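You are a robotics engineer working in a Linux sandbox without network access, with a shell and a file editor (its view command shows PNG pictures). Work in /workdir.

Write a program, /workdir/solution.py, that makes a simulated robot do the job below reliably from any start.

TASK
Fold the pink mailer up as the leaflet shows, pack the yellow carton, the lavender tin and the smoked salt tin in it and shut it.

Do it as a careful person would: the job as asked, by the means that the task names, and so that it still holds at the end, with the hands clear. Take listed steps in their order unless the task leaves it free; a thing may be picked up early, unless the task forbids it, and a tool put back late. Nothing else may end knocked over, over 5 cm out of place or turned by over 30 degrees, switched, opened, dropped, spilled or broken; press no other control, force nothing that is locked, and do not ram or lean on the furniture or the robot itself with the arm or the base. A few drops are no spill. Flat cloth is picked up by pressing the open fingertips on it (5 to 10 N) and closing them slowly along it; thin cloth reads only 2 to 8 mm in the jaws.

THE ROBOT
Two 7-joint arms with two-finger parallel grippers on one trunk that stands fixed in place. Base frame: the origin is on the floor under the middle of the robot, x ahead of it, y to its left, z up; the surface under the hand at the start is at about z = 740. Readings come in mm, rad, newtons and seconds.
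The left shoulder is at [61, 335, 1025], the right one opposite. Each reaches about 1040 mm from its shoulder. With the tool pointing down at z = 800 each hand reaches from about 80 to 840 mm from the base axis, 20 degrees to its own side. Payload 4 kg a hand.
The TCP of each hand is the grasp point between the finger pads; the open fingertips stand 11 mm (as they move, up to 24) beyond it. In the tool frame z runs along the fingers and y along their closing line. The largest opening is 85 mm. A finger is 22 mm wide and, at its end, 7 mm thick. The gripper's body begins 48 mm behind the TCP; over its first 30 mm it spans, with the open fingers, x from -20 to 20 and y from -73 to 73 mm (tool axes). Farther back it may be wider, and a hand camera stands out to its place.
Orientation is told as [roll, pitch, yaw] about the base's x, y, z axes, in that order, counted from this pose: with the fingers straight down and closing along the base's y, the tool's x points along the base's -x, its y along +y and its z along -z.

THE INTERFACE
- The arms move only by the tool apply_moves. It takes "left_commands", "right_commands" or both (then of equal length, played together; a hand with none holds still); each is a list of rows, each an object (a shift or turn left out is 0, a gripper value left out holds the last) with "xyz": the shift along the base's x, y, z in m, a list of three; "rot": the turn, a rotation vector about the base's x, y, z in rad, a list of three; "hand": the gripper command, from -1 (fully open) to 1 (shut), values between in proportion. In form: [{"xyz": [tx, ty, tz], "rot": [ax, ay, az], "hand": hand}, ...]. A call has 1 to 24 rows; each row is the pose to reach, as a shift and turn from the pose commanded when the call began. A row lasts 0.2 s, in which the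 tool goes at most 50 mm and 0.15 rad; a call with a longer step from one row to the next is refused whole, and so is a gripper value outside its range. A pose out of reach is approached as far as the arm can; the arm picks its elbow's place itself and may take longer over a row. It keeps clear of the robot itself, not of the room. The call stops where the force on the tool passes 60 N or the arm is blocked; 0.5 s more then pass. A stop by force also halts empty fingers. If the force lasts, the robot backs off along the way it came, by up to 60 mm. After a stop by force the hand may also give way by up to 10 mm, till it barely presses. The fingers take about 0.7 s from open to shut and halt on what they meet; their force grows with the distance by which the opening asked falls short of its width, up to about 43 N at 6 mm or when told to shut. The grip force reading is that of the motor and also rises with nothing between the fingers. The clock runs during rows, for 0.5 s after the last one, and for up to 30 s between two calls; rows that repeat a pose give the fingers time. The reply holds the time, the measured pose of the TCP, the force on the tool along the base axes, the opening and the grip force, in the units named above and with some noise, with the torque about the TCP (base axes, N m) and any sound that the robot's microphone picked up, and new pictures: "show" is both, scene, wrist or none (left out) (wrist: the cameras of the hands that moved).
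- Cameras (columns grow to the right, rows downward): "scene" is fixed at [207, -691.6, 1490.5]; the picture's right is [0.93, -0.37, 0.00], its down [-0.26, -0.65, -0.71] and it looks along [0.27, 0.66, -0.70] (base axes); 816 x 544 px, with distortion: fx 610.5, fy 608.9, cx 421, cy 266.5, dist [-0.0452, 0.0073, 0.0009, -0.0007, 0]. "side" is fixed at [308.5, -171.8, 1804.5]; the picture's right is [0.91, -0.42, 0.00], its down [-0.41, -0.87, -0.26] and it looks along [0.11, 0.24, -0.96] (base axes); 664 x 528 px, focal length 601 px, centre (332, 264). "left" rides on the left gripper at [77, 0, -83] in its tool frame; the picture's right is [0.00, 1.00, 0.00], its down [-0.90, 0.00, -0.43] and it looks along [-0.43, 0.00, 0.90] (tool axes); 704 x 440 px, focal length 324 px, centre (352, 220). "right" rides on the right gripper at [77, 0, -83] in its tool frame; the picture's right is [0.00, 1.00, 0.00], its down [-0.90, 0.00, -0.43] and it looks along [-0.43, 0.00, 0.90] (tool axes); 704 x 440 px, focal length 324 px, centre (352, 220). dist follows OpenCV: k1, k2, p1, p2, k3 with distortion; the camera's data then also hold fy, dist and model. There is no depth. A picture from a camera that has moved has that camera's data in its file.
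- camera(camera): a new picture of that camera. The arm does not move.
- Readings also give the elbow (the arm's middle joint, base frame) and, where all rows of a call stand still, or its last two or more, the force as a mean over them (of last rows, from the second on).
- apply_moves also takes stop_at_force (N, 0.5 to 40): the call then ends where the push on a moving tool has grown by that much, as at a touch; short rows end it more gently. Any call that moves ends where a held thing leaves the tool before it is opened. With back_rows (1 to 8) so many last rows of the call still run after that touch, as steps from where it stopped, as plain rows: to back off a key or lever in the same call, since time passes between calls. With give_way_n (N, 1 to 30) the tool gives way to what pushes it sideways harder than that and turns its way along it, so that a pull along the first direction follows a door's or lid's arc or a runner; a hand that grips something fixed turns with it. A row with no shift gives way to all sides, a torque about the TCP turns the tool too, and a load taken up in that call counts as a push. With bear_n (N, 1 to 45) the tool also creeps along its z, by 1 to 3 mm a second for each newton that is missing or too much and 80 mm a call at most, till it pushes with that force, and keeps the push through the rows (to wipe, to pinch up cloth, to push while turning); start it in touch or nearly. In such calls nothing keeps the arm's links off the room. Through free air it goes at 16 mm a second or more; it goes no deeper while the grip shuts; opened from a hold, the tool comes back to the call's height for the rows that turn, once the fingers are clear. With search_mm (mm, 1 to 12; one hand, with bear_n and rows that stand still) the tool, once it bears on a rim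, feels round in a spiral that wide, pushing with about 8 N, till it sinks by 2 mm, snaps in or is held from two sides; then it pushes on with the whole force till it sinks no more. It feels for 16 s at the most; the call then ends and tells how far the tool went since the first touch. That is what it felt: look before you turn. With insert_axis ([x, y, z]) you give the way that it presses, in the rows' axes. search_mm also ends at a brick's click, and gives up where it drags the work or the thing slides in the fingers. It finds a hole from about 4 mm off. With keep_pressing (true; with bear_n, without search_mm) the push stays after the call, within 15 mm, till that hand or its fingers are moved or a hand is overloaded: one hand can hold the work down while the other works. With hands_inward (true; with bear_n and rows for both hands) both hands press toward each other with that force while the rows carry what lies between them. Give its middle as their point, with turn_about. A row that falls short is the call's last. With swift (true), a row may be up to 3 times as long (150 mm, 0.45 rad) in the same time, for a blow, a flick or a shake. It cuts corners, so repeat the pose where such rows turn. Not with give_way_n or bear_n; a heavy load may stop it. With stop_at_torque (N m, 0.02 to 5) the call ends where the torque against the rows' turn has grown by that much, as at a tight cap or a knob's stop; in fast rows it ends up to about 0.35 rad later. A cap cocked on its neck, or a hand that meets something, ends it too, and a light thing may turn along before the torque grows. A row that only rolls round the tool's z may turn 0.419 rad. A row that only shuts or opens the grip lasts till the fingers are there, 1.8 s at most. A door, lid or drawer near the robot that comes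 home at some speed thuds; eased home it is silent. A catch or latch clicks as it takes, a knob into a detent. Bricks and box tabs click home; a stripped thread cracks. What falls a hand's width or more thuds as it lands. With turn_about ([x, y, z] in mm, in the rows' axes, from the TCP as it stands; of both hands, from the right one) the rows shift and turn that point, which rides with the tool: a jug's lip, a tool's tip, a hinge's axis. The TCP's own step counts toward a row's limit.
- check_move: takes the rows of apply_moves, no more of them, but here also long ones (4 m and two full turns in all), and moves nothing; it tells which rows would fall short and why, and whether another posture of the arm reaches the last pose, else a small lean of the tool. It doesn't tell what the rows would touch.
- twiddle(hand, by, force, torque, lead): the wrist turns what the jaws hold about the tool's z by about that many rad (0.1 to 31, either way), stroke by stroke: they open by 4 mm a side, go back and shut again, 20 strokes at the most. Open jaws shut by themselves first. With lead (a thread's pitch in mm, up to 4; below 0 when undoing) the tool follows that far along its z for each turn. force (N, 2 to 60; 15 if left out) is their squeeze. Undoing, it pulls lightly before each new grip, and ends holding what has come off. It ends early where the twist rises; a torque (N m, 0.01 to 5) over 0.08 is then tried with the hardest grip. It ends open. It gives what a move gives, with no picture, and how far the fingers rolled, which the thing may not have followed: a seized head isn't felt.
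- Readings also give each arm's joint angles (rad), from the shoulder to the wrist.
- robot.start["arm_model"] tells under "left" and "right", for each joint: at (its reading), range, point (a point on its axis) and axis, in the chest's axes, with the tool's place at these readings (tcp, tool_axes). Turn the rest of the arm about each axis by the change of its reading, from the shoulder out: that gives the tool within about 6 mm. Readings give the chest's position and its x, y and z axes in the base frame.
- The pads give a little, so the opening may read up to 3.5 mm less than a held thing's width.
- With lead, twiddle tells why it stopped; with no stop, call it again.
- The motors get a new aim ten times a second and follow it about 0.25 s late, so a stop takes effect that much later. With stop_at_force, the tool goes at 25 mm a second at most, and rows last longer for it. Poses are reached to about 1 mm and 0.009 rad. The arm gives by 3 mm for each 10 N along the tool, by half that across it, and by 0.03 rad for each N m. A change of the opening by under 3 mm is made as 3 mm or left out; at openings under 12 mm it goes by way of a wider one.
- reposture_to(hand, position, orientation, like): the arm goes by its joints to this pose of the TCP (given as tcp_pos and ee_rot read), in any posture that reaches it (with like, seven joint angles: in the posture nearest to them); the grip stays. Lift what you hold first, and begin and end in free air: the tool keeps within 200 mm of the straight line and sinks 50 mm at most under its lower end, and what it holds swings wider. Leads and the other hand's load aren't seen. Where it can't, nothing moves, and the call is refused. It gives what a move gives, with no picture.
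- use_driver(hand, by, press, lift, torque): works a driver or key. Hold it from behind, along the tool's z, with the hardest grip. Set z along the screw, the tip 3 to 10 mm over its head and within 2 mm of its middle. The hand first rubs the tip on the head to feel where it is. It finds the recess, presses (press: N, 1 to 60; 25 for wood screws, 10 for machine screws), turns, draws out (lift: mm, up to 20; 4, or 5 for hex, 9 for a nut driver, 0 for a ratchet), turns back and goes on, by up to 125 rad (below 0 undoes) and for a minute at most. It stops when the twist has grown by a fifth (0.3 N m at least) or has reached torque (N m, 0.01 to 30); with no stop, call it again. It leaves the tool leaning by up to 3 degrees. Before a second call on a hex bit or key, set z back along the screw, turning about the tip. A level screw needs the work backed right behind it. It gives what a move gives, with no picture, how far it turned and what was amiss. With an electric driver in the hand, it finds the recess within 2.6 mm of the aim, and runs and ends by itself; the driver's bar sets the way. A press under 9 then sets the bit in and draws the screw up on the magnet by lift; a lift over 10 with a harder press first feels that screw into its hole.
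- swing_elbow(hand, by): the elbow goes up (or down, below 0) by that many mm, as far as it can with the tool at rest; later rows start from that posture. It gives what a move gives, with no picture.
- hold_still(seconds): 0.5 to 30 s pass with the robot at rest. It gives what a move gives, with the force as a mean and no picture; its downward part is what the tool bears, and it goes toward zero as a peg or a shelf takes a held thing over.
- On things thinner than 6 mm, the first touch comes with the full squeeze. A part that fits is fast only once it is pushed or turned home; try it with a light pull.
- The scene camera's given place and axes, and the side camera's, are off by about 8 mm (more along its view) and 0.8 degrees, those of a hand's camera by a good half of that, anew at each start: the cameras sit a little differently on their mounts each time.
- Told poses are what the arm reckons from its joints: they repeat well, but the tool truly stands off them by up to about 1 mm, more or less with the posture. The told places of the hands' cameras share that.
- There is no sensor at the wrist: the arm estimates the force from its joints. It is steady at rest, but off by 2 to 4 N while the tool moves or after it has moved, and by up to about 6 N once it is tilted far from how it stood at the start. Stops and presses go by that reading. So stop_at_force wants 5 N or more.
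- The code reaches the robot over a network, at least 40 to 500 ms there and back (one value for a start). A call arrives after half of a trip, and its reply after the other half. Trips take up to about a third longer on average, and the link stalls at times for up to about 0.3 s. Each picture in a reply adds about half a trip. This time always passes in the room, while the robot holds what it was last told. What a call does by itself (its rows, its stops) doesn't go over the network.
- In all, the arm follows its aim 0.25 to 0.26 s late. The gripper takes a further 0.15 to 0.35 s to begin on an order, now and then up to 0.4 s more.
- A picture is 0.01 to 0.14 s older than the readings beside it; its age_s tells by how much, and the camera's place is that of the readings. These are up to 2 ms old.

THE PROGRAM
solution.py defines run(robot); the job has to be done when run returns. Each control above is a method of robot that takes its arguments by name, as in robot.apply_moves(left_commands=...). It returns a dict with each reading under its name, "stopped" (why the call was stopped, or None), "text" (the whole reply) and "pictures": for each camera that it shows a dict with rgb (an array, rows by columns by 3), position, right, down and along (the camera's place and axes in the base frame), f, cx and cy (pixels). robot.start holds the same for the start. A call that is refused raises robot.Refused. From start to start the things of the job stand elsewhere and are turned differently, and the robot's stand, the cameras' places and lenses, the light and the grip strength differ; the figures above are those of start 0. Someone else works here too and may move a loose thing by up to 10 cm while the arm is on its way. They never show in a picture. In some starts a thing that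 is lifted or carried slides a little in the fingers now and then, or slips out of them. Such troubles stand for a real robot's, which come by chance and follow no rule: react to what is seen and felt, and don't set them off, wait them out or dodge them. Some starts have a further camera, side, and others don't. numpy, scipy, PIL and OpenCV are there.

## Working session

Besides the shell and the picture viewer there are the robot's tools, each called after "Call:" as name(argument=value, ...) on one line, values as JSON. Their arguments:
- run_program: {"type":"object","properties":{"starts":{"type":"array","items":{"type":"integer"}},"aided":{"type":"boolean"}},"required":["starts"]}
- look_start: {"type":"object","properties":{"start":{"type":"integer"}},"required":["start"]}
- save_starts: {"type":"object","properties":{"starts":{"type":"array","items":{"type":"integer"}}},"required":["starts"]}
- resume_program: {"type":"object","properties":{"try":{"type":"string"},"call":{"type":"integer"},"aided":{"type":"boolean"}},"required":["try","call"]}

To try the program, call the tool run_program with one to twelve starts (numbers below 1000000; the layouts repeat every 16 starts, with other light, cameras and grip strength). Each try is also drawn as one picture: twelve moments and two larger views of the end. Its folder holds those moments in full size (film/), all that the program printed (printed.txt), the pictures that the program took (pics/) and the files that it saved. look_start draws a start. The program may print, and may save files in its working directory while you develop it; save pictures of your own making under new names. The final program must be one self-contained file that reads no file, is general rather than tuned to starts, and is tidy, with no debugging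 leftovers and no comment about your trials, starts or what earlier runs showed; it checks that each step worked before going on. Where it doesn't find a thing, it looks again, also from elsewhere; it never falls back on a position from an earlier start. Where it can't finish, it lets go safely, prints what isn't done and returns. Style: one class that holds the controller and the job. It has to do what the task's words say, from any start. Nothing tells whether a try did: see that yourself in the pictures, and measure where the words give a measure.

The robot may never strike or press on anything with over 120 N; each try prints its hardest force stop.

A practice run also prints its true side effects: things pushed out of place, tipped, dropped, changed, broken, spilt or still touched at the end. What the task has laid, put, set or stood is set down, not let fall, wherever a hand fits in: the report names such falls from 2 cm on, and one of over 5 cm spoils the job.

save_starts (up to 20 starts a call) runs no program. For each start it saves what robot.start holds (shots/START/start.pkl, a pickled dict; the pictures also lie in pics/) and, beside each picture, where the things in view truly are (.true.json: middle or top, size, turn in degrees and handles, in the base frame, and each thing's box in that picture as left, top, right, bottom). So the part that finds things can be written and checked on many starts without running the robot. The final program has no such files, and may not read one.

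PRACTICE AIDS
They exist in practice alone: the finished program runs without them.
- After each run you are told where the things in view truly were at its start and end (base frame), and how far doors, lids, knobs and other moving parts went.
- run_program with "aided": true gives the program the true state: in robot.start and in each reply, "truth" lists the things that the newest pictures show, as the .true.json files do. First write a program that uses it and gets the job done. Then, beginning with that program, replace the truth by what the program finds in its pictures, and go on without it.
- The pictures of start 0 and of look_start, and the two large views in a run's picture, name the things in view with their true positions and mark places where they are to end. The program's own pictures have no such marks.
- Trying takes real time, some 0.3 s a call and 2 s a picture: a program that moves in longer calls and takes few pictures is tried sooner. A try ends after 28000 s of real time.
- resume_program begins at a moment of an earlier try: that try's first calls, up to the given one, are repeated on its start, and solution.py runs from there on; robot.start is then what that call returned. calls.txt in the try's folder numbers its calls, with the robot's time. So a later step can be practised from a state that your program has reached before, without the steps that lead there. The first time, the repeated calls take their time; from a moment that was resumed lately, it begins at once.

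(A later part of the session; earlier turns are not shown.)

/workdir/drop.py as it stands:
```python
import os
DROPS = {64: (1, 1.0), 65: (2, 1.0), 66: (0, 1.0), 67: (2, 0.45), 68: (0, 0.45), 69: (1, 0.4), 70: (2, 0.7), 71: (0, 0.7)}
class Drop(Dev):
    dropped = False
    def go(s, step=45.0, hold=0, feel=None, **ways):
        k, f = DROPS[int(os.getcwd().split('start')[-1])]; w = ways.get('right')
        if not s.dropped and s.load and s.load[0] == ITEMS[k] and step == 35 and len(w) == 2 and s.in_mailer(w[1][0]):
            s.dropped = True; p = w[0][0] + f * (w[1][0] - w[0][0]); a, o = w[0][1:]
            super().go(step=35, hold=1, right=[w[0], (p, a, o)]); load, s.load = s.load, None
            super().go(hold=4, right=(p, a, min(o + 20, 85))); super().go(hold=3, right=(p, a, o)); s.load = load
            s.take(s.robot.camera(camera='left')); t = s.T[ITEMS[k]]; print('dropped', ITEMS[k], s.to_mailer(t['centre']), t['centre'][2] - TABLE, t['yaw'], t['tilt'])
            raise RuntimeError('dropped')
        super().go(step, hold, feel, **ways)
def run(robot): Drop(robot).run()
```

Call:
run_program(starts=[64,65,66,67,68,69,70,71], aided=true)

```text
start 64: the program ran to its end; ended at 586 s after 285 calls; force stops 0; side effects: gift buds was dropped, not set down; lavender tin was let fall 6 cm into its place; picture: runs/053_start64/film.png
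truly, at the start (base frame, mm): pink mailer middle [374.0, 140.0, 741.0], turned -60.0 degrees; yellow carton middle [477.0, -216.0, 755.0], turned 172.0 degrees; pink mailer inside top [377.0, 142.0, 743.0], turned -60.0 degrees; lavender tin middle [456.0, -375.0, 756.0], turned 172.0 degrees; smoked salt tin middle [467.0, -296.0, 756.0], turned 172.0 degrees; orange prep tray middle [467.0, -294.0, 745.0], turned 172.0 degrees; napkin middle [626.0, -484.0, 757.0], its own corners [[604.0, -485.0, 740.0], [559.0, -557.0, 741.0], [653.0, -486.0, 741.0], [661.0, -360.0, 743.0]], 23% lying open; pink mailer right back ear middle [500.0, 86.0, 741.0], turned to 0.0 degrees (shut 90.0, open 0.0); pink mailer back wall middle [447.0, 181.0, 741.0], turned to -0.0 degrees (shut 90.0, open 0.0); pink mailer right outer wall middle [432.0, 36.0, 741.0], turned to -0.0 degrees (shut 90.0, open 0.0); pink mailer right wall top middle [449.0, 7.0, 741.0], turned to 0.0 degrees (shut 90.0, open 0.0); pink mailer right lid wing middle [569.0, 136.0, 741.0], turned to 0.0 degrees (shut 90.0, open 0.0); pink mailer lid middle [519.0, 222.0, 741.0], turned to -0.0 degrees (shut 90.0, open 0.0); pink mailer right inner wall middle [465.0, -22.0, 741.0], turned to 0.0 degrees (shut 90.0, open 0.0); pink mailer right front ear middle [355.0, 4.0, 741.0], turned to -0.0 degrees (shut 90.0, open 0.0); pink mailer front wall middle [300.0, 98.0, 741.0], turned to 0.0 degrees (shut 90.0, open 0.0)
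truly, at the end (base frame, mm): pink mailer middle [424.0, 233.0, 741.0], turned -90.0 degrees; yellow carton middle [402.0, 234.0, 754.0], turned -90.0 degrees; pink mailer inside top [428.0, 233.0, 743.0], turned -90.0 degrees; lavender tin middle [445.0, 279.0, 755.0], turned 170.0 degrees; smoked salt tin middle [448.0, 213.0, 755.0], turned 172.0 degrees; pink mailer left wall top middle [424.0, 318.0, 802.0], turned to 93.0 degrees (shut 90.0, open 0.0); pink mailer right wall top middle [424.0, 147.0, 803.0], turned to 90.1 degrees (shut 90.0, open 0.0); pink mailer left outer wall middle [424.0, 321.0, 772.0], turned to 89.6 degrees (shut 90.0, open 0.0); pink mailer right outer wall middle [424.0, 144.0, 772.0], turned to 89.5 degrees (shut 90.0, open 0.0); pink mailer left lid wing middle [425.0, 310.0, 778.0], turned to 89.0 degrees (shut 90.0, open 0.0); pink mailer right lid wing middle [425.0, 155.0, 778.0], turned to 89.1 degrees (shut 90.0, open 0.0); pink mailer left front ear middle [393.0, 318.0, 771.0], turned to 89.5 degrees (shut 90.0, open 0.0); pink mailer right front ear middle [394.0, 147.0, 771.0], turned to 89.5 degrees (shut 90.0, open 0.0); pink mailer left inner wall middle [424.0, 314.0, 772.0], turned to 86.4 degrees (shut 90.0, open 0.0); pink mailer right inner wall middle [424.0, 151.0, 773.0], turned to 89.3 degrees (shut 90.0, open 0.0); pink mailer left back ear middle [453.0, 318.0, 770.0], turned to 89.5 degrees (shut 90.0, open 0.0)
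truly, parts that move: pink mailer right back ear turns from 90 (shut) to 0 (open) degrees: 0 at the start, -78.8 to 172 on the way, 89.5 at the end; pink mailer back wall turns from 90 (shut) to 0 (open) degrees: -0 at the start, -0.1 to 163.7 on the way, 91.1 at the end; pink mailer right outer wall turns from 90 (shut) to 0 (open) degrees: -0 at the start, -0 to 90.5 on the way, 89.5 at the end; pink mailer right wall top turns from 90 (shut) to 0 (open) degrees: 0 at the start, -0.6 to 98.7 on the way, 90.1 at the end; pink mailer right lid wing turns from 90 (shut) to 0 (open) degrees: 0 at the start, -0.4 to 166.4 on the way, 89.1 at the end; pink mailer lid turns from 90 (shut) to 0 (open) degrees: -0 at the start, -2.3 to 91.4 on the way, 91.4 at the end; pink mailer right inner wall turns from 90 (shut) to 0 (open) degrees: 0 at the start, 0 to 109.3 on the way, 89.3 at the end; pink mailer right front ear turns from 90 (shut) to 0 (open) degrees: -0 at the start, -72.1 to 158.5 on the way, 89.5 at the end
dropped lavender tin [-19.7  25.9] 15.0 168.0 0
packing the lavender tin: dropped
174-212 431s lavender tin x2 sup 0.94
The mailer is folded, packed and shut.

start 65: the program ran to its end; ended at 800 s after 442 calls; force stops 0; side effects: gift salt was dropped, not set down; smoked salt tin was let fall 6 cm into its place; picture: runs/053_start65/film.png
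truly, at the start (base frame, mm): pink mailer middle [446.0, 102.0, 741.0], turned -86.0 degrees; yellow carton middle [746.0, -187.0, 755.0], turned 111.0 degrees; pink mailer inside top [450.0, 102.0, 743.0], turned -86.0 degrees; lavender tin middle [596.0, -244.0, 756.0], turned 111.0 degrees; smoked salt tin middle [671.0, -215.0, 756.0], turned 111.0 degrees; pink mailer back wall middle [531.0, 108.0, 741.0], turned to -0.0 degrees (shut 90.0, open 0.0); pink mailer left back ear middle [521.0, 216.0, 741.0], turned to 0.0 degrees (shut 90.0, open 0.0); pink mailer lid middle [613.0, 114.0, 741.0], turned to -0.0 degrees (shut 90.0, open 0.0); pink mailer left lid wing middle [606.0, 214.0, 741.0], turned to 0.0 degrees (shut 90.0, open 0.0); pink mailer left outer wall middle [437.0, 220.0, 741.0], turned to -0.0 degrees (shut 90.0, open 0.0); pink mailer right back ear middle [537.0, 0.0, 741.0], turned to 0.0 degrees (shut 90.0, open 0.0); pink mailer left wall top middle [435.0, 254.0, 741.0], turned to 0.0 degrees (shut 90.0, open 0.0); pink mailer right lid wing middle [621.0, 15.0, 741.0], turned to 0.0 degrees (shut 90.0, open 0.0); pink mailer tuck flap middle [692.0, 120.0, 741.0], turned to -0.0 degrees (shut 90.0, open 0.0); pink mailer front wall middle [362.0, 95.0, 741.0], turned to 0.0 degrees (shut 90.0, open 0.0); pink mailer right outer wall middle [455.0, -17.0, 741.0], turned to -0.0 degrees (shut 90.0, open 0.0)
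truly, at the end (base frame, mm): pink mailer middle [423.0, 231.0, 741.0], turned -89.0 degrees; yellow carton middle [400.0, 231.0, 754.0], turned -91.0 degrees; pink mailer inside top [427.0, 231.0, 743.0], turned -89.0 degrees; lavender tin middle [445.0, 278.0, 755.0], turned 114.0 degrees; smoked salt tin middle [442.0, 209.0, 755.0], turned 121.0 degrees; pink mailer left wall top middle [423.0, 316.0, 802.0], turned to 92.9 degrees (shut 90.0, open 0.0); pink mailer right wall top middle [424.0, 146.0, 803.0], turned to 90.3 degrees (shut 90.0, open 0.0); pink mailer left outer wall middle [423.0, 320.0, 772.0], turned to 89.6 degrees (shut 90.0, open 0.0); pink mailer right outer wall middle [424.0, 143.0, 772.0], turned to 89.5 degrees (shut 90.0, open 0.0); pink mailer left lid wing middle [424.0, 309.0, 778.0], turned to 89.0 degrees (shut 90.0, open 0.0); pink mailer right lid wing middle [425.0, 154.0, 778.0], turned to 89.0 degrees (shut 90.0, open 0.0); pink mailer right inner wall middle [424.0, 150.0, 773.0], turned to 89.1 degrees (shut 90.0, open 0.0); pink mailer left inner wall middle [423.0, 313.0, 772.0], turned to 86.5 degrees (shut 90.0, open 0.0); pink mailer lid middle [424.0, 231.0, 800.0], turned to 91.3 degrees (shut 90.0, open 0.0); pink mailer tuck flap middle [372.0, 231.0, 771.0], turned to 88.3 degrees (shut 90.0, open 0.0); pink mailer front wall middle [369.0, 231.0, 772.0], turned to 89.2 degrees (shut 90.0, open 0.0)
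truly, parts that move: pink mailer back wall turns from 90 (shut) to 0 (open) degrees: -0 at the start, -0.1 to 163.7 on the way, 91.2 at the end; pink mailer left back ear turns from 90 (shut) to 0 (open) degrees: 0 at the start, -78.8 to 157.9 on the way, 89.5 at the end; pink mailer lid turns from 90 (shut) to 0 (open) degrees: -0 at the start, -3.1 to 91.3 on the way, 91.3 at the end; pink mailer left lid wing turns from 90 (shut) to 0 (open) degrees: 0 at the start, 0 to 164.8 on the way, 89 at the end; pink mailer left outer wall turns from 90 (shut) to 0 (open) degrees: -0 at the start, -0.3 to 90.4 on the way, 89.6 at the end; pink mailer right back ear turns from 90 (shut) to 0 (open) degrees: 0 at the start, -78.8 to 172 on the way, 89.5 at the end; pink mailer left wall top turns from 90 (shut) to 0 (open) degrees: 0 at the start, -0.6 to 99.2 on the way, 92.9 at the end; pink mailer right lid wing turns from 90 (shut) to 0 (open) degrees: 0 at the start, 0 to 163.3 on the way, 89 at the end
dropped smoked salt tin [21.9 17.8] 25.0 117.0 31
packing the smoked salt tin: dropped
packing the smoked salt tin: the smoked salt tin cannot be made out
packing the smoked salt tin: the smoked salt tin cannot be made out
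packing the smoked salt tin: the smoked salt tin cannot be made out
201-396 687s smoked salt tin x4 sup 0.70
The mailer is folded, packed and shut.

start 66: the program ran to its end; ended at 605 s after 284 calls; force stops 2, the hardest at 60 N; side effects: gift holders was dropped, not set down; yellow carton was let fall 7 cm into its place; picture: runs/053_start66/film.png
truly, at the start (base frame, mm): pink mailer middle [371.0, 316.0, 741.0], turned -135.0 degrees; yellow carton middle [416.0, -217.0, 755.0], turned 20.0 degrees; pink mailer inside top [373.0, 313.0, 743.0], turned -135.0 degrees; lavender tin middle [362.0, -67.0, 756.0], turned 20.0 degrees; smoked salt tin middle [389.0, -142.0, 756.0], turned 20.0 degrees; orange prep tray middle [389.0, -144.0, 745.0], turned 20.0 degrees; pink mailer back wall middle [430.0, 256.0, 741.0], turned to -0.0 degrees (shut 90.0, open 0.0); pink mailer left back ear middle [506.0, 334.0, 741.0], turned to 0.0 degrees (shut 90.0, open 0.0); napkin middle [576.0, -334.0, 757.0], its own corners [[554.0, -335.0, 740.0], [508.0, -407.0, 741.0], [603.0, -336.0, 741.0], [611.0, -210.0, 743.0]], 23% lying open; pink mailer left outer wall middle [455.0, 400.0, 741.0], turned to -0.0 degrees (shut 90.0, open 0.0); pink mailer lid middle [489.0, 198.0, 741.0], turned to -0.0 degrees (shut 90.0, open 0.0); pink mailer left lid wing middle [559.0, 268.0, 741.0], turned to 0.0 degrees (shut 90.0, open 0.0); pink mailer left wall top middle [479.0, 424.0, 741.0], turned to 0.0 degrees (shut 90.0, open 0.0); pink mailer tuck flap middle [545.0, 142.0, 741.0], turned to -0.0 degrees (shut 90.0, open 0.0); pink mailer right lid wing middle [419.0, 127.0, 741.0], turned to 0.0 degrees (shut 90.0, open 0.0); pink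 mailer left inner wall middle [502.0, 448.0, 741.0], turned to 0.0 degrees (shut 90.0, open 0.0)
truly, at the end (base frame, mm): pink mailer middle [424.0, 231.0, 741.0], turned -90.0 degrees; yellow carton middle [399.0, 231.0, 754.0], turned 92.0 degrees; pink mailer inside top [428.0, 231.0, 743.0], turned -90.0 degrees; lavender tin middle [362.0, -67.0, 756.0], turned 20.0 degrees; smoked salt tin middle [389.0, -142.0, 756.0], turned 20.0 degrees; pink mailer left lid wing middle [477.0, 331.0, 855.0], turned to 0.7 degrees (shut 90.0, open 0.0); pink mailer right lid wing middle [478.0, 132.0, 855.0], turned to 0.2 degrees (shut 90.0, open 0.0); pink mailer tuck flap middle [477.0, 231.0, 934.0], turned to 1.0 degrees (shut 90.0, open 0.0); pink mailer right wall top middle [424.0, 146.0, 802.0], turned to 91.6 degrees (shut 90.0, open 0.0); pink mailer left wall top middle [423.0, 316.0, 802.0], turned to 93.0 degrees (shut 90.0, open 0.0); pink mailer lid middle [478.0, 231.0, 855.0], turned to 0.7 degrees (shut 90.0, open 0.0); pink mailer left outer wall middle [423.0, 320.0, 772.0], turned to 89.6 degrees (shut 90.0, open 0.0); pink mailer right outer wall middle [424.0, 142.0, 772.0], turned to 89.5 degrees (shut 90.0, open 0.0); pink mailer right inner wall middle [424.0, 150.0, 772.0], turned to 87.7 degrees (shut 90.0, open 0.0); pink mailer left inner wall middle [423.0, 312.0, 772.0], turned to 86.3 degrees (shut 90.0, open 0.0); pink mailer right front ear middle [394.0, 146.0, 771.0], turned to 89.5 degrees (shut 90.0, open 0.0)
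truly, parts that move: pink mailer back wall turns from 90 (shut) to 0 (open) degrees: -0 at the start, -0.1 to 163.5 on the way, 89.5 at the end; pink mailer left back ear turns from 90 (shut) to 0 (open) degrees: 0 at the start, -78.8 to 156.3 on the way, 89.5 at the end; pink mailer left outer wall turns from 90 (shut) to 0 (open) degrees: -0 at the start, -0 to 90.4 on the way, 89.6 at the end; pink mailer lid turns from 90 (shut) to 0 (open) degrees: -0 at the start, -0.7 to 8.8 on the way, 0.7 at the end; pink mailer left lid wing turns from 90 (shut) to 0 (open) degrees: 0 at the start, 0 to 0.9 on the way, 0.7 at the end; pink mailer left wall top turns from 90 (shut) to 0 (open) degrees: 0 at the start, -0.6 to 99.2 on the way, 93 at the end; pink mailer tuck flap turns from 90 (shut) to 0 (open) degrees: -0 at the start, -0 to 2.7 on the way, 1 at the end; pink mailer right lid wing turns from 90 (shut) to 0 (open) degrees: 0 at the start, 0 to 0.2 on the way, 0.2 at the end
raising the front wall: stopped in row 5 (left hand): the force on the tool passed its limit at 60 N (the readings are from after the stop); the commanded pose is now the measured one
raising the front wall: stopped in row 5 (right hand): the force on the tool passed its limit at 60 N (the readings are from after the stop); the commanded pose is now the measured one
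11-44 105s front wall x3 sup 0.85 front=64(65)
dropped yellow carton [ -0.  -24.9] 14.0 92.0 0
packing the yellow carton: dropped
packing the yellow carton: the yellow carton cannot be made out
packing the yellow carton: the yellow carton cannot be made out
packing the yellow carton: the yellow carton cannot be made out
176-281 595s yellow carton x4 sup 0.95
Not done: packing it, shutting it (packing the yellow carton did not work).

start 67: the program ran to its end; ended at 584 s after 308 calls; force stops 0; side effects: gift salt was dropped, not set down; smoked salt tin was let fall 5 cm into its place; picture: runs/053_start67/film.png
truly, at the start (base frame, mm): pink mailer middle [416.0, 162.0, 741.0], turned -83.0 degrees; yellow carton middle [493.0, -189.0, 755.0], turned 102.0 degrees; pink mailer inside top [420.0, 163.0, 743.0], turned -83.0 degrees; lavender tin middle [336.0, -221.0, 756.0], turned 102.0 degrees; smoked salt tin middle [415.0, -205.0, 756.0], turned 102.0 degrees; pink mailer back wall middle [500.0, 173.0, 741.0], turned to -0.0 degrees (shut 90.0, open 0.0); orange prep tray middle [417.0, -205.0, 745.0], turned 102.0 degrees; pink mailer lid middle [583.0, 183.0, 741.0], turned to -0.0 degrees (shut 90.0, open 0.0); pink mailer right back ear middle [512.0, 65.0, 741.0], turned to 0.0 degrees (shut 90.0, open 0.0); pink mailer right lid wing middle [595.0, 84.0, 741.0], turned to 0.0 degrees (shut 90.0, open 0.0); pink mailer left back ear middle [485.0, 280.0, 741.0], turned to 0.0 degrees (shut 90.0, open 0.0); pink mailer right outer wall middle [431.0, 44.0, 741.0], turned to -0.0 degrees (shut 90.0, open 0.0); pink mailer left lid wing middle [571.0, 282.0, 741.0], turned to 0.0 degrees (shut 90.0, open 0.0); pink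 mailer tuck flap middle [661.0, 193.0, 741.0], turned to -0.0 degrees (shut 90.0, open 0.0); pink mailer right wall top middle [436.0, 10.0, 741.0], turned to 0.0 degrees (shut 90.0, open 0.0); pink mailer left outer wall middle [402.0, 280.0, 741.0], turned to -0.0 degrees (shut 90.0, open 0.0)
truly, at the end (base frame, mm): pink mailer middle [381.0, 230.0, 741.0], turned -116.0 degrees; yellow carton middle [359.0, 242.0, 754.0], turned 63.0 degrees; pink mailer inside top [384.0, 228.0, 743.0], turned -116.0 degrees; lavender tin middle [421.0, 262.0, 755.0], turned 125.0 degrees; smoked salt tin middle [366.0, 168.0, 766.0], turned 143.0 degrees; pink mailer right wall top middle [344.0, 153.0, 803.0], turned to 89.9 degrees (shut 90.0, open 0.0); pink mailer left wall top middle [418.0, 307.0, 802.0], turned to 92.9 degrees (shut 90.0, open 0.0); pink mailer left front ear middle [390.0, 320.0, 771.0], turned to 89.5 degrees (shut 90.0, open 0.0); pink mailer right lid wing middle [348.0, 160.0, 778.0], turned to 89.0 degrees (shut 90.0, open 0.0); pink mailer right outer wall middle [342.0, 150.0, 772.0], turned to 89.5 degrees (shut 90.0, open 0.0); pink mailer left lid wing middle [415.0, 299.0, 778.0], turned to 89.0 degrees (shut 90.0, open 0.0); pink mailer left outer wall middle [419.0, 310.0, 772.0], turned to 89.6 degrees (shut 90.0, open 0.0); pink mailer left inner wall middle [416.0, 303.0, 772.0], turned to 86.4 degrees (shut 90.0, open 0.0); pink mailer lid middle [381.0, 230.0, 800.0], turned to 91.3 degrees (shut 90.0, open 0.0); pink mailer front wall middle [332.0, 254.0, 772.0], turned to 89.2 degrees (shut 90.0, open 0.0); pink mailer tuck flap middle [335.0, 253.0, 771.0], turned to 88.3 degrees (shut 90.0, open 0.0)
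truly, parts that move: pink mailer back wall turns from 90 (shut) to 0 (open) degrees: -0 at the start, -0.1 to 163.6 on the way, 91.2 at the end; pink mailer lid turns from 90 (shut) to 0 (open) degrees: -0 at the start, -2.7 to 91.3 on the way, 91.3 at the end; pink mailer right back ear turns from 90 (shut) to 0 (open) degrees: 0 at the start, -78.8 to 172 on the way, 89.5 at the end; pink mailer right lid wing turns from 90 (shut) to 0 (open) degrees: 0 at the start, -0.3 to 167.7 on the way, 89 at the end; pink mailer left back ear turns from 90 (shut) to 0 (open) degrees: 0 at the start, -78.8 to 159.7 on the way, 89.5 at the end; pink mailer right outer wall turns from 90 (shut) to 0 (open) degrees: -0 at the start, -0 to 90.5 on the way, 89.5 at the end; pink mailer left lid wing turns from 90 (shut) to 0 (open) degrees: 0 at the start, 0 to 164 on the way, 89 at the end; pink mailer tuck flap turns from 90 (shut) to 0 (open) degrees: -0 at the start, -0 to 124.9 on the way, 88.3 at the end
dropped smoked salt tin [67.8 20. ] 26.0 176.0 88
packing the smoked salt tin: dropped
257-308 583s lid x3 sup 0.93 lid=90(91) tuck=87(88)
The mailer is folded, packed and shut.

start 68: the program ran to its end; ended at 435 s after 263 calls; force stops 0; side effects: gift holders was dropped, not set down; yellow carton was let fall 6 cm into its place; picture: runs/053_start68/film.png
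truly, at the start (base frame, mm): pink mailer middle [403.0, 201.0, 741.0], turned -20.0 degrees; yellow carton middle [501.0, -37.0, 755.0], turned -104.0 degrees; pink mailer inside top [404.0, 205.0, 743.0], turned -20.0 degrees; lavender tin middle [657.0, -74.0, 756.0], turned -104.0 degrees; smoked salt tin middle [579.0, -55.0, 756.0], turned -104.0 degrees; pink mailer right lid wing middle [554.0, 324.0, 741.0], turned to 0.0 degrees (shut 90.0, open 0.0); pink mailer lid middle [461.0, 359.0, 741.0], turned to -0.0 degrees (shut 90.0, open 0.0); pink mailer tuck flap middle [488.0, 433.0, 741.0], turned to -0.0 degrees (shut 90.0, open 0.0); mailer leaflet middle [755.0, 308.0, 873.0], turned -99.0 degrees; pink mailer right back ear middle [533.0, 242.0, 741.0], turned to 0.0 degrees (shut 90.0, open 0.0); pink mailer back wall middle [432.0, 281.0, 741.0], turned to -0.0 degrees (shut 90.0, open 0.0); orange prep tray middle [577.0, -55.0, 745.0], turned -104.0 degrees; pink mailer left lid wing middle [368.0, 393.0, 741.0], turned to 0.0 degrees (shut 90.0, open 0.0); pink mailer right front ear middle [476.0, 86.0, 741.0], turned to -0.0 degrees (shut 90.0, open 0.0); pink mailer right outer wall middle [514.0, 160.0, 741.0], turned to -0.0 degrees (shut 90.0, open 0.0); pink mailer left back ear middle [330.0, 317.0, 741.0], turned to 0.0 degrees (shut 90.0, open 0.0)
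truly, at the end (base frame, mm): pink mailer middle [426.0, 231.0, 741.0], turned -90.0 degrees; yellow carton middle [402.0, 225.0, 754.0], turned 89.0 degrees; pink mailer inside top [430.0, 231.0, 743.0], turned -90.0 degrees; lavender tin middle [657.0, -74.0, 756.0], turned -104.0 degrees; smoked salt tin middle [579.0, -55.0, 756.0], turned -104.0 degrees; pink mailer right lid wing middle [480.0, 131.0, 855.0], turned to 0.2 degrees (shut 90.0, open 0.0); pink mailer left lid wing middle [481.0, 329.0, 855.0], turned to 0.8 degrees (shut 90.0, open 0.0); pink mailer tuck flap middle [480.0, 230.0, 934.0], turned to 1.0 degrees (shut 90.0, open 0.0); pink mailer left wall top middle [427.0, 316.0, 802.0], turned to 93.0 degrees (shut 90.0, open 0.0); pink mailer right wall top middle [425.0, 145.0, 802.0], turned to 91.8 degrees (shut 90.0, open 0.0); pink mailer lid middle [481.0, 230.0, 855.0], turned to 0.5 degrees (shut 90.0, open 0.0); pink mailer left outer wall middle [427.0, 319.0, 772.0], turned to 89.6 degrees (shut 90.0, open 0.0); pink mailer right outer wall middle [425.0, 142.0, 772.0], turned to 89.5 degrees (shut 90.0, open 0.0); pink mailer left inner wall middle [426.0, 312.0, 772.0], turned to 86.3 degrees (shut 90.0, open 0.0); pink mailer left front ear middle [396.0, 316.0, 771.0], turned to 89.5 degrees (shut 90.0, open 0.0); pink mailer right inner wall middle [425.0, 149.0, 772.0], turned to 87.5 degrees (shut 90.0, open 0.0)
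truly, parts that move: pink mailer right lid wing turns from 90 (shut) to 0 (open) degrees: 0 at the start, 0 to 0.2 on the way, 0.2 at the end; pink mailer lid turns from 90 (shut) to 0 (open) degrees: -0 at the start, -0.9 to 8.5 on the way, 0.5 at the end; pink mailer tuck flap turns from 90 (shut) to 0 (open) degrees: -0 at the start, -0 to 2.7 on the way, 1 at the end; pink mailer right back ear turns from 90 (shut) to 0 (open) degrees: 0 at the start, -78.8 to 164.4 on the way, 89.5 at the end; pink mailer back wall turns from 90 (shut) to 0 (open) degrees: -0 at the start, -0.1 to 163.8 on the way, 89.3 at the end; pink mailer left lid wing turns from 90 (shut) to 0 (open) degrees: 0 at the start, 0 to 0.9 on the way, 0.8 at the end; pink mailer right front ear turns from 90 (shut) to 0 (open) degrees: -0 at the start, -64.1 to 158 on the way, 89.5 at the end; pink mailer right outer wall turns from 90 (shut) to 0 (open) degrees: -0 at the start, -0 to 90.5 on the way, 89.5 at the end
dropped yellow carton [  5.4 -23.1] 14.0 89.0 180
packing the yellow carton: dropped
packing the yellow carton: the yellow carton cannot be made out
packing the yellow carton: the yellow carton cannot be made out
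packing the yellow carton: the yellow carton cannot be made out
155-260 429s yellow carton x4 sup 0.93
Not done: packing it, shutting it (packing the yellow carton did not work).

start 69: the program ran to its end; ended at 513 s after 269 calls; force stops 0; side effects: gift buds was dropped, not set down; lavender tin was let fall 7 cm into its place; picture: runs/053_start69/film.png
truly, at the start (base frame, mm): pink mailer middle [449.0, 220.0, 741.0], turned -41.0 degrees; yellow carton middle [498.0, -324.0, 755.0], turned 8.0 degrees; pink mailer inside top [452.0, 223.0, 743.0], turned -41.0 degrees; lavender tin middle [477.0, -166.0, 756.0], turned 8.0 degrees; smoked salt tin middle [488.0, -245.0, 756.0], turned 8.0 degrees; orange prep tray middle [488.0, -247.0, 745.0], turned 8.0 degrees; pink mailer back wall middle [505.0, 283.0, 741.0], turned to -0.0 degrees (shut 90.0, open 0.0); pink mailer right back ear middle [586.0, 210.0, 741.0], turned to 0.0 degrees (shut 90.0, open 0.0); pink mailer right outer wall middle [539.0, 141.0, 741.0], turned to -0.0 degrees (shut 90.0, open 0.0); pink mailer front wall middle [394.0, 157.0, 741.0], turned to 0.0 degrees (shut 90.0, open 0.0); pink mailer right wall top middle [564.0, 118.0, 741.0], turned to 0.0 degrees (shut 90.0, open 0.0); pink mailer lid middle [560.0, 345.0, 741.0], turned to -0.0 degrees (shut 90.0, open 0.0); pink mailer right front ear middle [476.0, 85.0, 741.0], turned to -0.0 degrees (shut 90.0, open 0.0); pink mailer left back ear middle [423.0, 354.0, 741.0], turned to 0.0 degrees (shut 90.0, open 0.0); pink mailer right lid wing middle [635.0, 280.0, 741.0], turned to 0.0 degrees (shut 90.0, open 0.0); pink mailer left outer wall middle [360.0, 298.0, 741.0], turned to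 -0.0 degrees (shut 90.0, open 0.0)
truly, at the end (base frame, mm): pink mailer middle [423.0, 231.0, 741.0], turned -90.0 degrees; yellow carton middle [399.0, 231.0, 754.0], turned 89.0 degrees; pink mailer inside top [427.0, 231.0, 743.0], turned -90.0 degrees; lavender tin middle [447.0, 185.0, 755.0], turned -13.0 degrees; smoked salt tin middle [446.0, 248.0, 755.0], turned 8.0 degrees; pink mailer right wall top middle [423.0, 145.0, 803.0], turned to 90.3 degrees (shut 90.0, open 0.0); pink mailer left wall top middle [423.0, 316.0, 802.0], turned to 92.8 degrees (shut 90.0, open 0.0); pink mailer right outer wall middle [423.0, 142.0, 772.0], turned to 89.5 degrees (shut 90.0, open 0.0); pink mailer left outer wall middle [423.0, 319.0, 772.0], turned to 89.6 degrees (shut 90.0, open 0.0); pink mailer right lid wing middle [424.0, 153.0, 778.0], turned to 89.0 degrees (shut 90.0, open 0.0); pink mailer left lid wing middle [424.0, 308.0, 778.0], turned to 89.0 degrees (shut 90.0, open 0.0); pink mailer left front ear middle [393.0, 316.0, 771.0], turned to 89.5 degrees (shut 90.0, open 0.0); pink mailer right front ear middle [392.0, 146.0, 771.0], turned to 89.5 degrees (shut 90.0, open 0.0); pink mailer right inner wall middle [423.0, 149.0, 772.0], turned to 89.0 degrees (shut 90.0, open 0.0); pink mailer left inner wall middle [423.0, 312.0, 772.0], turned to 86.5 degrees (shut 90.0, open 0.0); pink mailer right back ear middle [452.0, 146.0, 770.0], turned to 89.5 degrees (shut 90.0, open 0.0)
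truly, parts that move: pink mailer back wall turns from 90 (shut) to 0 (open) degrees: -0 at the start, -0.1 to 163.7 on the way, 91.2 at the end; pink mailer right back ear turns from 90 (shut) to 0 (open) degrees: 0 at the start, -78.8 to 171.2 on the way, 89.5 at the end; pink mailer right outer wall turns from 90 (shut) to 0 (open) degrees: -0 at the start, -0 to 90.5 on the way, 89.5 at the end; pink mailer front wall turns from 90 (shut) to 0 (open) degrees: 0 at the start, 0 to 159.1 on the way, 89.2 at the end; pink mailer right wall top turns from 90 (shut) to 0 (open) degrees: 0 at the start, -0.6 to 98.6 on the way, 90.3 at the end; pink mailer lid turns from 90 (shut) to 0 (open) degrees: -0 at the start, -2 to 91.3 on the way, 91.3 at the end; pink mailer right front ear turns from 90 (shut) to 0 (open) degrees: -0 at the start, -66.2 to 159.8 on the way, 89.5 at the end; pink mailer left back ear turns from 90 (shut) to 0 (open) degrees: 0 at the start, -78.8 to 156.2 on the way, 89.5 at the end
dropped lavender tin [31.1 24. ] 15.0 -14.0 180
packing the lavender tin: dropped
The mailer is folded, packed and shut.

start 70: the program ran to its end; ended at 514 s after 245 calls; force stops 0; side effects: gift salt was dropped, not set down; smoked salt tin was let fall 6 cm into its place; picture: runs/053_start70/film.png
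truly, at the start (base frame, mm): pink mailer middle [464.0, 229.0, 741.0], turned -73.0 degrees; yellow carton middle [673.0, 49.0, 755.0], turned -174.0 degrees; pink mailer inside top [468.0, 231.0, 743.0], turned -73.0 degrees; lavender tin middle [690.0, -110.0, 756.0], turned -174.0 degrees; smoked salt tin middle [682.0, -30.0, 756.0], turned -174.0 degrees; pink mailer left outer wall middle [429.0, 343.0, 741.0], turned to -0.0 degrees (shut 90.0, open 0.0); pink mailer back wall middle [545.0, 254.0, 741.0], turned to -0.0 degrees (shut 90.0, open 0.0); pink mailer left back ear middle [512.0, 358.0, 741.0], turned to 0.0 degrees (shut 90.0, open 0.0); pink mailer left wall top middle [420.0, 376.0, 741.0], turned to 0.0 degrees (shut 90.0, open 0.0); pink mailer front wall middle [383.0, 205.0, 741.0], turned to 0.0 degrees (shut 90.0, open 0.0); pink mailer left front ear middle [353.0, 309.0, 741.0], turned to -0.0 degrees (shut 90.0, open 0.0); pink mailer left inner wall middle [410.0, 408.0, 741.0], turned to 0.0 degrees (shut 90.0, open 0.0); pink mailer lid middle [624.0, 278.0, 741.0], turned to -0.0 degrees (shut 90.0, open 0.0); pink mailer left lid wing middle [596.0, 373.0, 741.0], turned to 0.0 degrees (shut 90.0, open 0.0); pink mailer right outer wall middle [498.0, 116.0, 741.0], turned to -0.0 degrees (shut 90.0, open 0.0); pink mailer right back ear middle [575.0, 149.0, 741.0], turned to 0.0 degrees (shut 90.0, open 0.0)
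truly, at the end (base frame, mm): pink mailer middle [425.0, 259.0, 741.0], turned -90.0 degrees; yellow carton middle [401.0, 260.0, 754.0], turned -90.0 degrees; pink mailer inside top [429.0, 259.0, 743.0], turned -90.0 degrees; lavender tin middle [448.0, 305.0, 755.0], turned -166.0 degrees; smoked salt tin middle [443.0, 205.0, 755.0], turned -168.0 degrees; pink mailer right lid wing middle [477.0, 159.0, 855.0], turned to 7.3 degrees (shut 90.0, open 0.0); pink mailer left lid wing middle [480.0, 358.0, 855.0], turned to 0.6 degrees (shut 90.0, open 0.0); pink mailer tuck flap middle [480.0, 258.0, 934.0], turned to 1.0 degrees (shut 90.0, open 0.0); pink mailer right wall top middle [425.0, 173.0, 802.0], turned to 91.7 degrees (shut 90.0, open 0.0); pink mailer left wall top middle [425.0, 344.0, 802.0], turned to 93.0 degrees (shut 90.0, open 0.0); pink mailer lid middle [480.0, 258.0, 855.0], turned to 0.4 degrees (shut 90.0, open 0.0); pink mailer right outer wall middle [425.0, 170.0, 772.0], turned to 89.5 degrees (shut 90.0, open 0.0); pink mailer left outer wall middle [425.0, 347.0, 772.0], turned to 89.6 degrees (shut 90.0, open 0.0); pink mailer right inner wall middle [425.0, 177.0, 772.0], turned to 87.7 degrees (shut 90.0, open 0.0); pink mailer left inner wall middle [425.0, 340.0, 772.0], turned to 86.3 degrees (shut 90.0, open 0.0); pink mailer left front ear middle [395.0, 344.0, 771.0], turned to 89.5 degrees (shut 90.0, open 0.0)
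truly, parts that move: pink mailer left outer wall turns from 90 (shut) to 0 (open) degrees: -0 at the start, -0 to 90.4 on the way, 89.6 at the end; pink mailer back wall turns from 90 (shut) to 0 (open) degrees: -0 at the start, -0.1 to 163.7 on the way, 89.3 at the end; pink mailer left back ear turns from 90 (shut) to 0 (open) degrees: 0 at the start, -78.8 to 157.4 on the way, 89.5 at the end; pink mailer left wall top turns from 90 (shut) to 0 (open) degrees: 0 at the start, -0.6 to 99 on the way, 93 at the end; pink mailer front wall turns from 90 (shut) to 0 (open) degrees: 0 at the start, 0 to 158.4 on the way, 90.2 at the end; pink mailer left front ear turns from 90 (shut) to 0 (open) degrees: -0 at the start, -63.5 to 158.6 on the way, 89.5 at the end; pink mailer left inner wall turns from 90 (shut) to 0 (open) degrees: 0 at the start, 0 to 110 on the way, 86.3 at the end; pink mailer lid turns from 90 (shut) to 0 (open) degrees: -0 at the start, -1.2 to 8.6 on the way, 0.4 at the end
dropped smoked salt tin [53.1 17.9] 15.0 -168.0 0
packing the smoked salt tin: dropped
Not done: packing it, shutting it (the smoked salt tin was not found).

start 71: the program ran to its end; ended at 609 s after 273 calls; force stops 0; side effects: gift holders was dropped, not set down; yellow carton was let fall 7 cm into its place; picture: runs/053_start71/film.png
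truly, at the start (base frame, mm): pink mailer middle [497.0, 164.0, 741.0], turned -91.0 degrees; yellow carton middle [622.0, -260.0, 755.0], turned -68.0 degrees; pink mailer inside top [501.0, 163.0, 743.0], turned -91.0 degrees; lavender tin middle [771.0, -200.0, 756.0], turned -68.0 degrees; smoked salt tin middle [697.0, -230.0, 756.0], turned -68.0 degrees; pink mailer left outer wall middle [500.0, 282.0, 741.0], turned to -0.0 degrees (shut 90.0, open 0.0); pink mailer left wall top middle [500.0, 316.0, 741.0], turned to 0.0 degrees (shut 90.0, open 0.0); pink mailer left front ear middle [416.0, 274.0, 741.0], turned to -0.0 degrees (shut 90.0, open 0.0); pink mailer left back ear middle [583.0, 270.0, 741.0], turned to 0.0 degrees (shut 90.0, open 0.0); pink mailer front wall middle [413.0, 165.0, 741.0], turned to 0.0 degrees (shut 90.0, open 0.0); pink mailer back wall middle [582.0, 162.0, 741.0], turned to -0.0 degrees (shut 90.0, open 0.0); pink mailer left inner wall middle [501.0, 350.0, 741.0], turned to 0.0 degrees (shut 90.0, open 0.0); pink mailer left lid wing middle [667.0, 259.0, 741.0], turned to 0.0 degrees (shut 90.0, open 0.0); pink mailer right outer wall middle [495.0, 45.0, 741.0], turned to -0.0 degrees (shut 90.0, open 0.0); pink mailer lid middle [665.0, 160.0, 741.0], turned to -0.0 degrees (shut 90.0, open 0.0); pink mailer right front ear middle [412.0, 57.0, 741.0], turned to -0.0 degrees (shut 90.0, open 0.0)
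truly, at the end (base frame, mm): pink mailer middle [448.0, 228.0, 741.0], turned -96.0 degrees; yellow carton middle [415.0, 193.0, 754.0], turned 83.0 degrees; pink mailer inside top [452.0, 227.0, 743.0], turned -96.0 degrees; lavender tin middle [472.0, 271.0, 755.0], turned -72.0 degrees; smoked salt tin middle [468.0, 207.0, 755.0], turned -73.0 degrees; pink mailer right wall top middle [439.0, 143.0, 802.0], turned to 90.5 degrees (shut 90.0, open 0.0); pink mailer left wall top middle [457.0, 312.0, 802.0], turned to 92.4 degrees (shut 90.0, open 0.0); pink mailer right lid wing middle [436.0, 152.0, 793.0], turned to 90.1 degrees (shut 90.0, open 0.0); pink mailer left lid wing middle [453.0, 305.0, 793.0], turned to 89.2 degrees (shut 90.0, open 0.0); pink mailer right outer wall middle [439.0, 140.0, 772.0], turned to 89.5 degrees (shut 90.0, open 0.0); pink mailer left outer wall middle [458.0, 316.0, 772.0], turned to 89.6 degrees (shut 90.0, open 0.0); pink mailer right inner wall middle [439.0, 147.0, 772.0], turned to 88.8 degrees (shut 90.0, open 0.0); pink mailer left front ear middle [427.0, 316.0, 771.0], turned to 89.5 degrees (shut 90.0, open 0.0); pink mailer right back ear middle [469.0, 140.0, 770.0], turned to 89.5 degrees (shut 90.0, open 0.0); pink mailer left inner wall middle [457.0, 309.0, 772.0], turned to 87.0 degrees (shut 90.0, open 0.0); pink mailer right front ear middle [409.0, 146.0, 771.0], turned to 89.5 degrees (shut 90.0, open 0.0)
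truly, parts that move: pink mailer left outer wall turns from 90 (shut) to 0 (open) degrees: -0 at the start, -0 to 90.4 on the way, 89.6 at the end; pink mailer left wall top turns from 90 (shut) to 0 (open) degrees: 0 at the start, -0.7 to 98.3 on the way, 92.4 at the end; pink mailer left front ear turns from 90 (shut) to 0 (open) degrees: -0 at the start, -68.1 to 159.6 on the way, 89.5 at the end; pink mailer left back ear turns from 90 (shut) to 0 (open) degrees: 0 at the start, -78.8 to 156.2 on the way, 89.5 at the end; pink mailer front wall turns from 90 (shut) to 0 (open) degrees: 0 at the start, 0 to 159.6 on the way, 89.5 at the end; pink mailer back wall turns from 90 (shut) to 0 (open) degrees: -0 at the start, -0 to 163.6 on the way, 91.1 at the end; pink mailer left inner wall turns from 90 (shut) to 0 (open) degrees: 0 at the start, 0 to 109.4 on the way, 87 at the end; pink mailer left lid wing turns from 90 (shut) to 0 (open) degrees: 0 at the start, 0 to 165.2 on the way, 89.2 at the end
dropped yellow carton [ 38.4 -26.8] 14.0 90.0 0
packing the yellow carton: dropped
The mailer is folded, packed and shut.
```

```bash
cd /workdir
awk '/===== raising the front wall/,/===== raising the back wall/' runs/053_start66/log.txt | cut -c1-150 | head -24; echo; tail -9 runs/053_start71/log.txt | sed 's/go L.* R /R /' | cut -c1-250; echo; tail -22 runs/053_start70/log.txt | sed 's/go L.* R /R /' | cut -c1-120 | head -14
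```

```text
[11 21s] ===== raising the front wall
[12 28s]   go L [ -44.7 -135.6  109.7] F[1.4 0.8 1.4] o0.0 R [17.4 30.9 42.1] F[-0.5  0.2 -2.3] o0.0
[13 31s]   go L [ -44.6 -135.5  110. ] F[1.3 0.8 1.3] o0.0 R [16.2 29.8  3.7] F[ 2.8  2.  14. ] o0.0
[14 31s] LOOK l sup 0.94 cpu 0.0 x=371 y=318 yaw=-135
[15 34s] STOP stopped in row 5 (left hand): the force on the tool passed its limit at 60 N (the readings are from after the 
[15 34s]   go L [ -44.3 -134.8    0. ] F[ 2.1 -1.4  5.6] o4.8 R [16.  30.1  4.7] F[-0.4  0.4  2.2] o0.0
[16 37s]   go L [ -44.9 -134.5  235.6] F[ 0.8  0.6 -0.3] o20.9 R [15.5 29.9  4.6] F[-0.8 -0.   2.3] o0.0
[17 41s]   go L [ -45.  -134.5  235.5] F[1.2 0.4 0.6] o20.9 R [ 41.   55.7 238.1] F[ 0.5 -0.5 -2.4] o16.0
[18 45s]   go L [ -95.4 -117.3  250.4] F[ 2.8  0.4 -1.6] o30.8 R [116.4  95.9 248.9] F[-1.7 -0.8 -0.7] o30.4
[19 47s]   go L [ -95.2 -117.1  150.1] F[ 1.5  0.5 -0.8] o30.8 R [116.6  95.7 148.1] F[-1.1 -3.3  0.1] o30.4
[21 47s] LOOK lr sup 0.81 cpu 0.4 x=371 y=318 yaw=-135
[22 53s]   go L [ -44.9 -135.4  109.6] F[ 0.5 -0.4  0.9] o0.0 R [17.4 29.7 42.6] F[-2.   0.  -0.2] o0.0
[23 55s]   go L [ -44.8 -135.3  109.9] F[ 0.6 -0.4  0.9] o0.0 R [15.5 30.1  3.7] F[ 3.2  1.9 13.3] o0.0
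[24 55s] LOOK l sup 0.93 cpu 0.0 x=372 y=320 yaw=-135 front=1
[25 58s]   go L [ -44.7 -135.1   -0.1] F[-0.1 -0.2  3.6] o0.0 R [15.6 30.2  3.4] F[ 7.4  3.5 23.4] o0.0
[26 60s] STOP stopped in row 5 (right hand): the force on the tool passed its limit at 60 N (the readings are from after the
[26 60s]   go L [ -45.2 -125.4    0.2] F[0.1 1.  0.6] o0.0 R [13.5 29.5  5.2] F[-2.9 -0.9  3.5] o2.4
[27 64s]   go L [ -45.1 -124.   235.9] F[ 0.8 -0.8 -0.1] o16.0 R [14.1 30.1  4.3] F[-3.1 -1.7  1.8] o0.0
[28 68s]   go L [ -45.1 -123.8  235.8] F[ 0.8 -0.5 -0.2] o16.0 R [ 40.2  54.9 238.9] F[-1.4 -0.7 -2.3] o16.0
[29 71s]   go L [ -96.4 -116.6  249.5] F[ 3.3  0.5 -0.4] o28.8 R [116.6  95.7 249.5] F[-0.1  0.1 -1.5] o30.4
[30 73s]   go L [ -95.6 -116.6  149.5] F[ 2.9 -0.9  0.2] o28.8 R [117.   95.4 148.7] F[-1.1  0.4 -0.3] o30.4
[32 73s] LOOK lr sup 0.79 cpu 0.4 x=376 y=318 yaw=-136
[33 80s]   go L [ -45.4 -135.7  110.2] F[ 0.4 -0.2  1.8] o0.0 R [17.6 30.5 42.5] F[-1.9 -1.1  0.5] o0.0
[34 82s]   go L [ -45.2 -135.6  110.4] F[ 0.4 -0.1  1.8] o0.0 R [16.2 29.7  3.6] F[ 4.7 -0.1 12.8] o0.0

[267 597s]   R [ 34.6 -37.7  64.7] F[ 3.9  0.9 13.6] o60.8
[267 597s]   R [ 34.6 -37.7  64.7] F[ 3.9  0.9 13.6] o60.8
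[268 599s] STOP stopped in row 3 (right hand): the held thing left the tool; the commanded pose is now the measured one
[269 600s]   R [ 34.9 -43.9 154.3] F[ 1.  -0.9  0. ] o56.7
[269 600s]   R [ 34.9 -43.9 154.3] F[ 1.  -0.9  0. ] o56.7
[270 604s]   R [ 34.8 -43.1 153.6] F[ 0.2 -0.7  0.1] o56.7
[271 608s]   R [149.8 -15.2 149.9] F[-0.2 -1.3 -1.2] o29.1
[273 608s] LOOK lr sup 0.89 cpu 0.8 x=447 y=227 yaw=-96 front=90 back=90 lid=107(75) tuck=53(101) lfe=90 lbe=90 lo=90 lt=90 li=90 lw=89 rfe=90 rbe=90 ro=90 rt=90 ri=90 rw=91
[273 608s] DONE 255-273 608s lid x1 sup 0.89 lid=107(75) tuck=53(101)

[207 457s]   R [288.5 257.3  15.1] F[-0.3  2.1  0.3] o63.2
[208 460s]   R [288.6 257.3  16.8] F[0.6 2.5 2. ] o46.8
[209 461s]   R [288.3 256.8  50. ] F[-0.1  1.9 -0.8] o46.8
[210 465s]   R [185.2 -24.4  49.9] F[ 0.8  0.4 -0.4] o46.8
[211 465s] LOOK l sup 0.91 cpu 0.0 x=425 y=258 yaw=-90 front=90 back=90 lfe=90 lbe=90 lo=90 lt=90 li=90(86) rfe=90 rbe=9
[212 468s]   R [53.3 19.  87.3] F[ 0.3  1.9 -0.6] o46.8
[213 470s]   R [53.6 18.  89.9] F[ 0.4  1.7 -0.5] o60.8
[214 472s]   R [53.6 19.4 86.4] F[ 0.5  1.9 -0.4] o39.6
[216 475s]   R [53.6 19.4 86.4] F[ 0.2  2.1 -0.2] o39.6
[217 479s]   R [ 54.7  -7.2 242. ] F[-0.3  0.3 -1.9] o56.8
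[218 482s]   R [150.4 -14.7 250.1] F[ 0.7  2.6 -0.2] o29.2
[219 484s]   R [150.9 -15.  149.7] F[-0.5  2.6 -0.7] o29.2
[221 484s] LOOK lr sup 0.85 cpu 0.0 x=426 y=258 yaw=-90 front=90 back=90 lfe=90 lbe=90 lo=90 lt=90 li=90(86) rfe=90 rbe=
[222 484s] SPOT smoked salt tin False [436.4 204.4   0. ] ([443.0, 205.0, 755.0], -168.0, 0)
```

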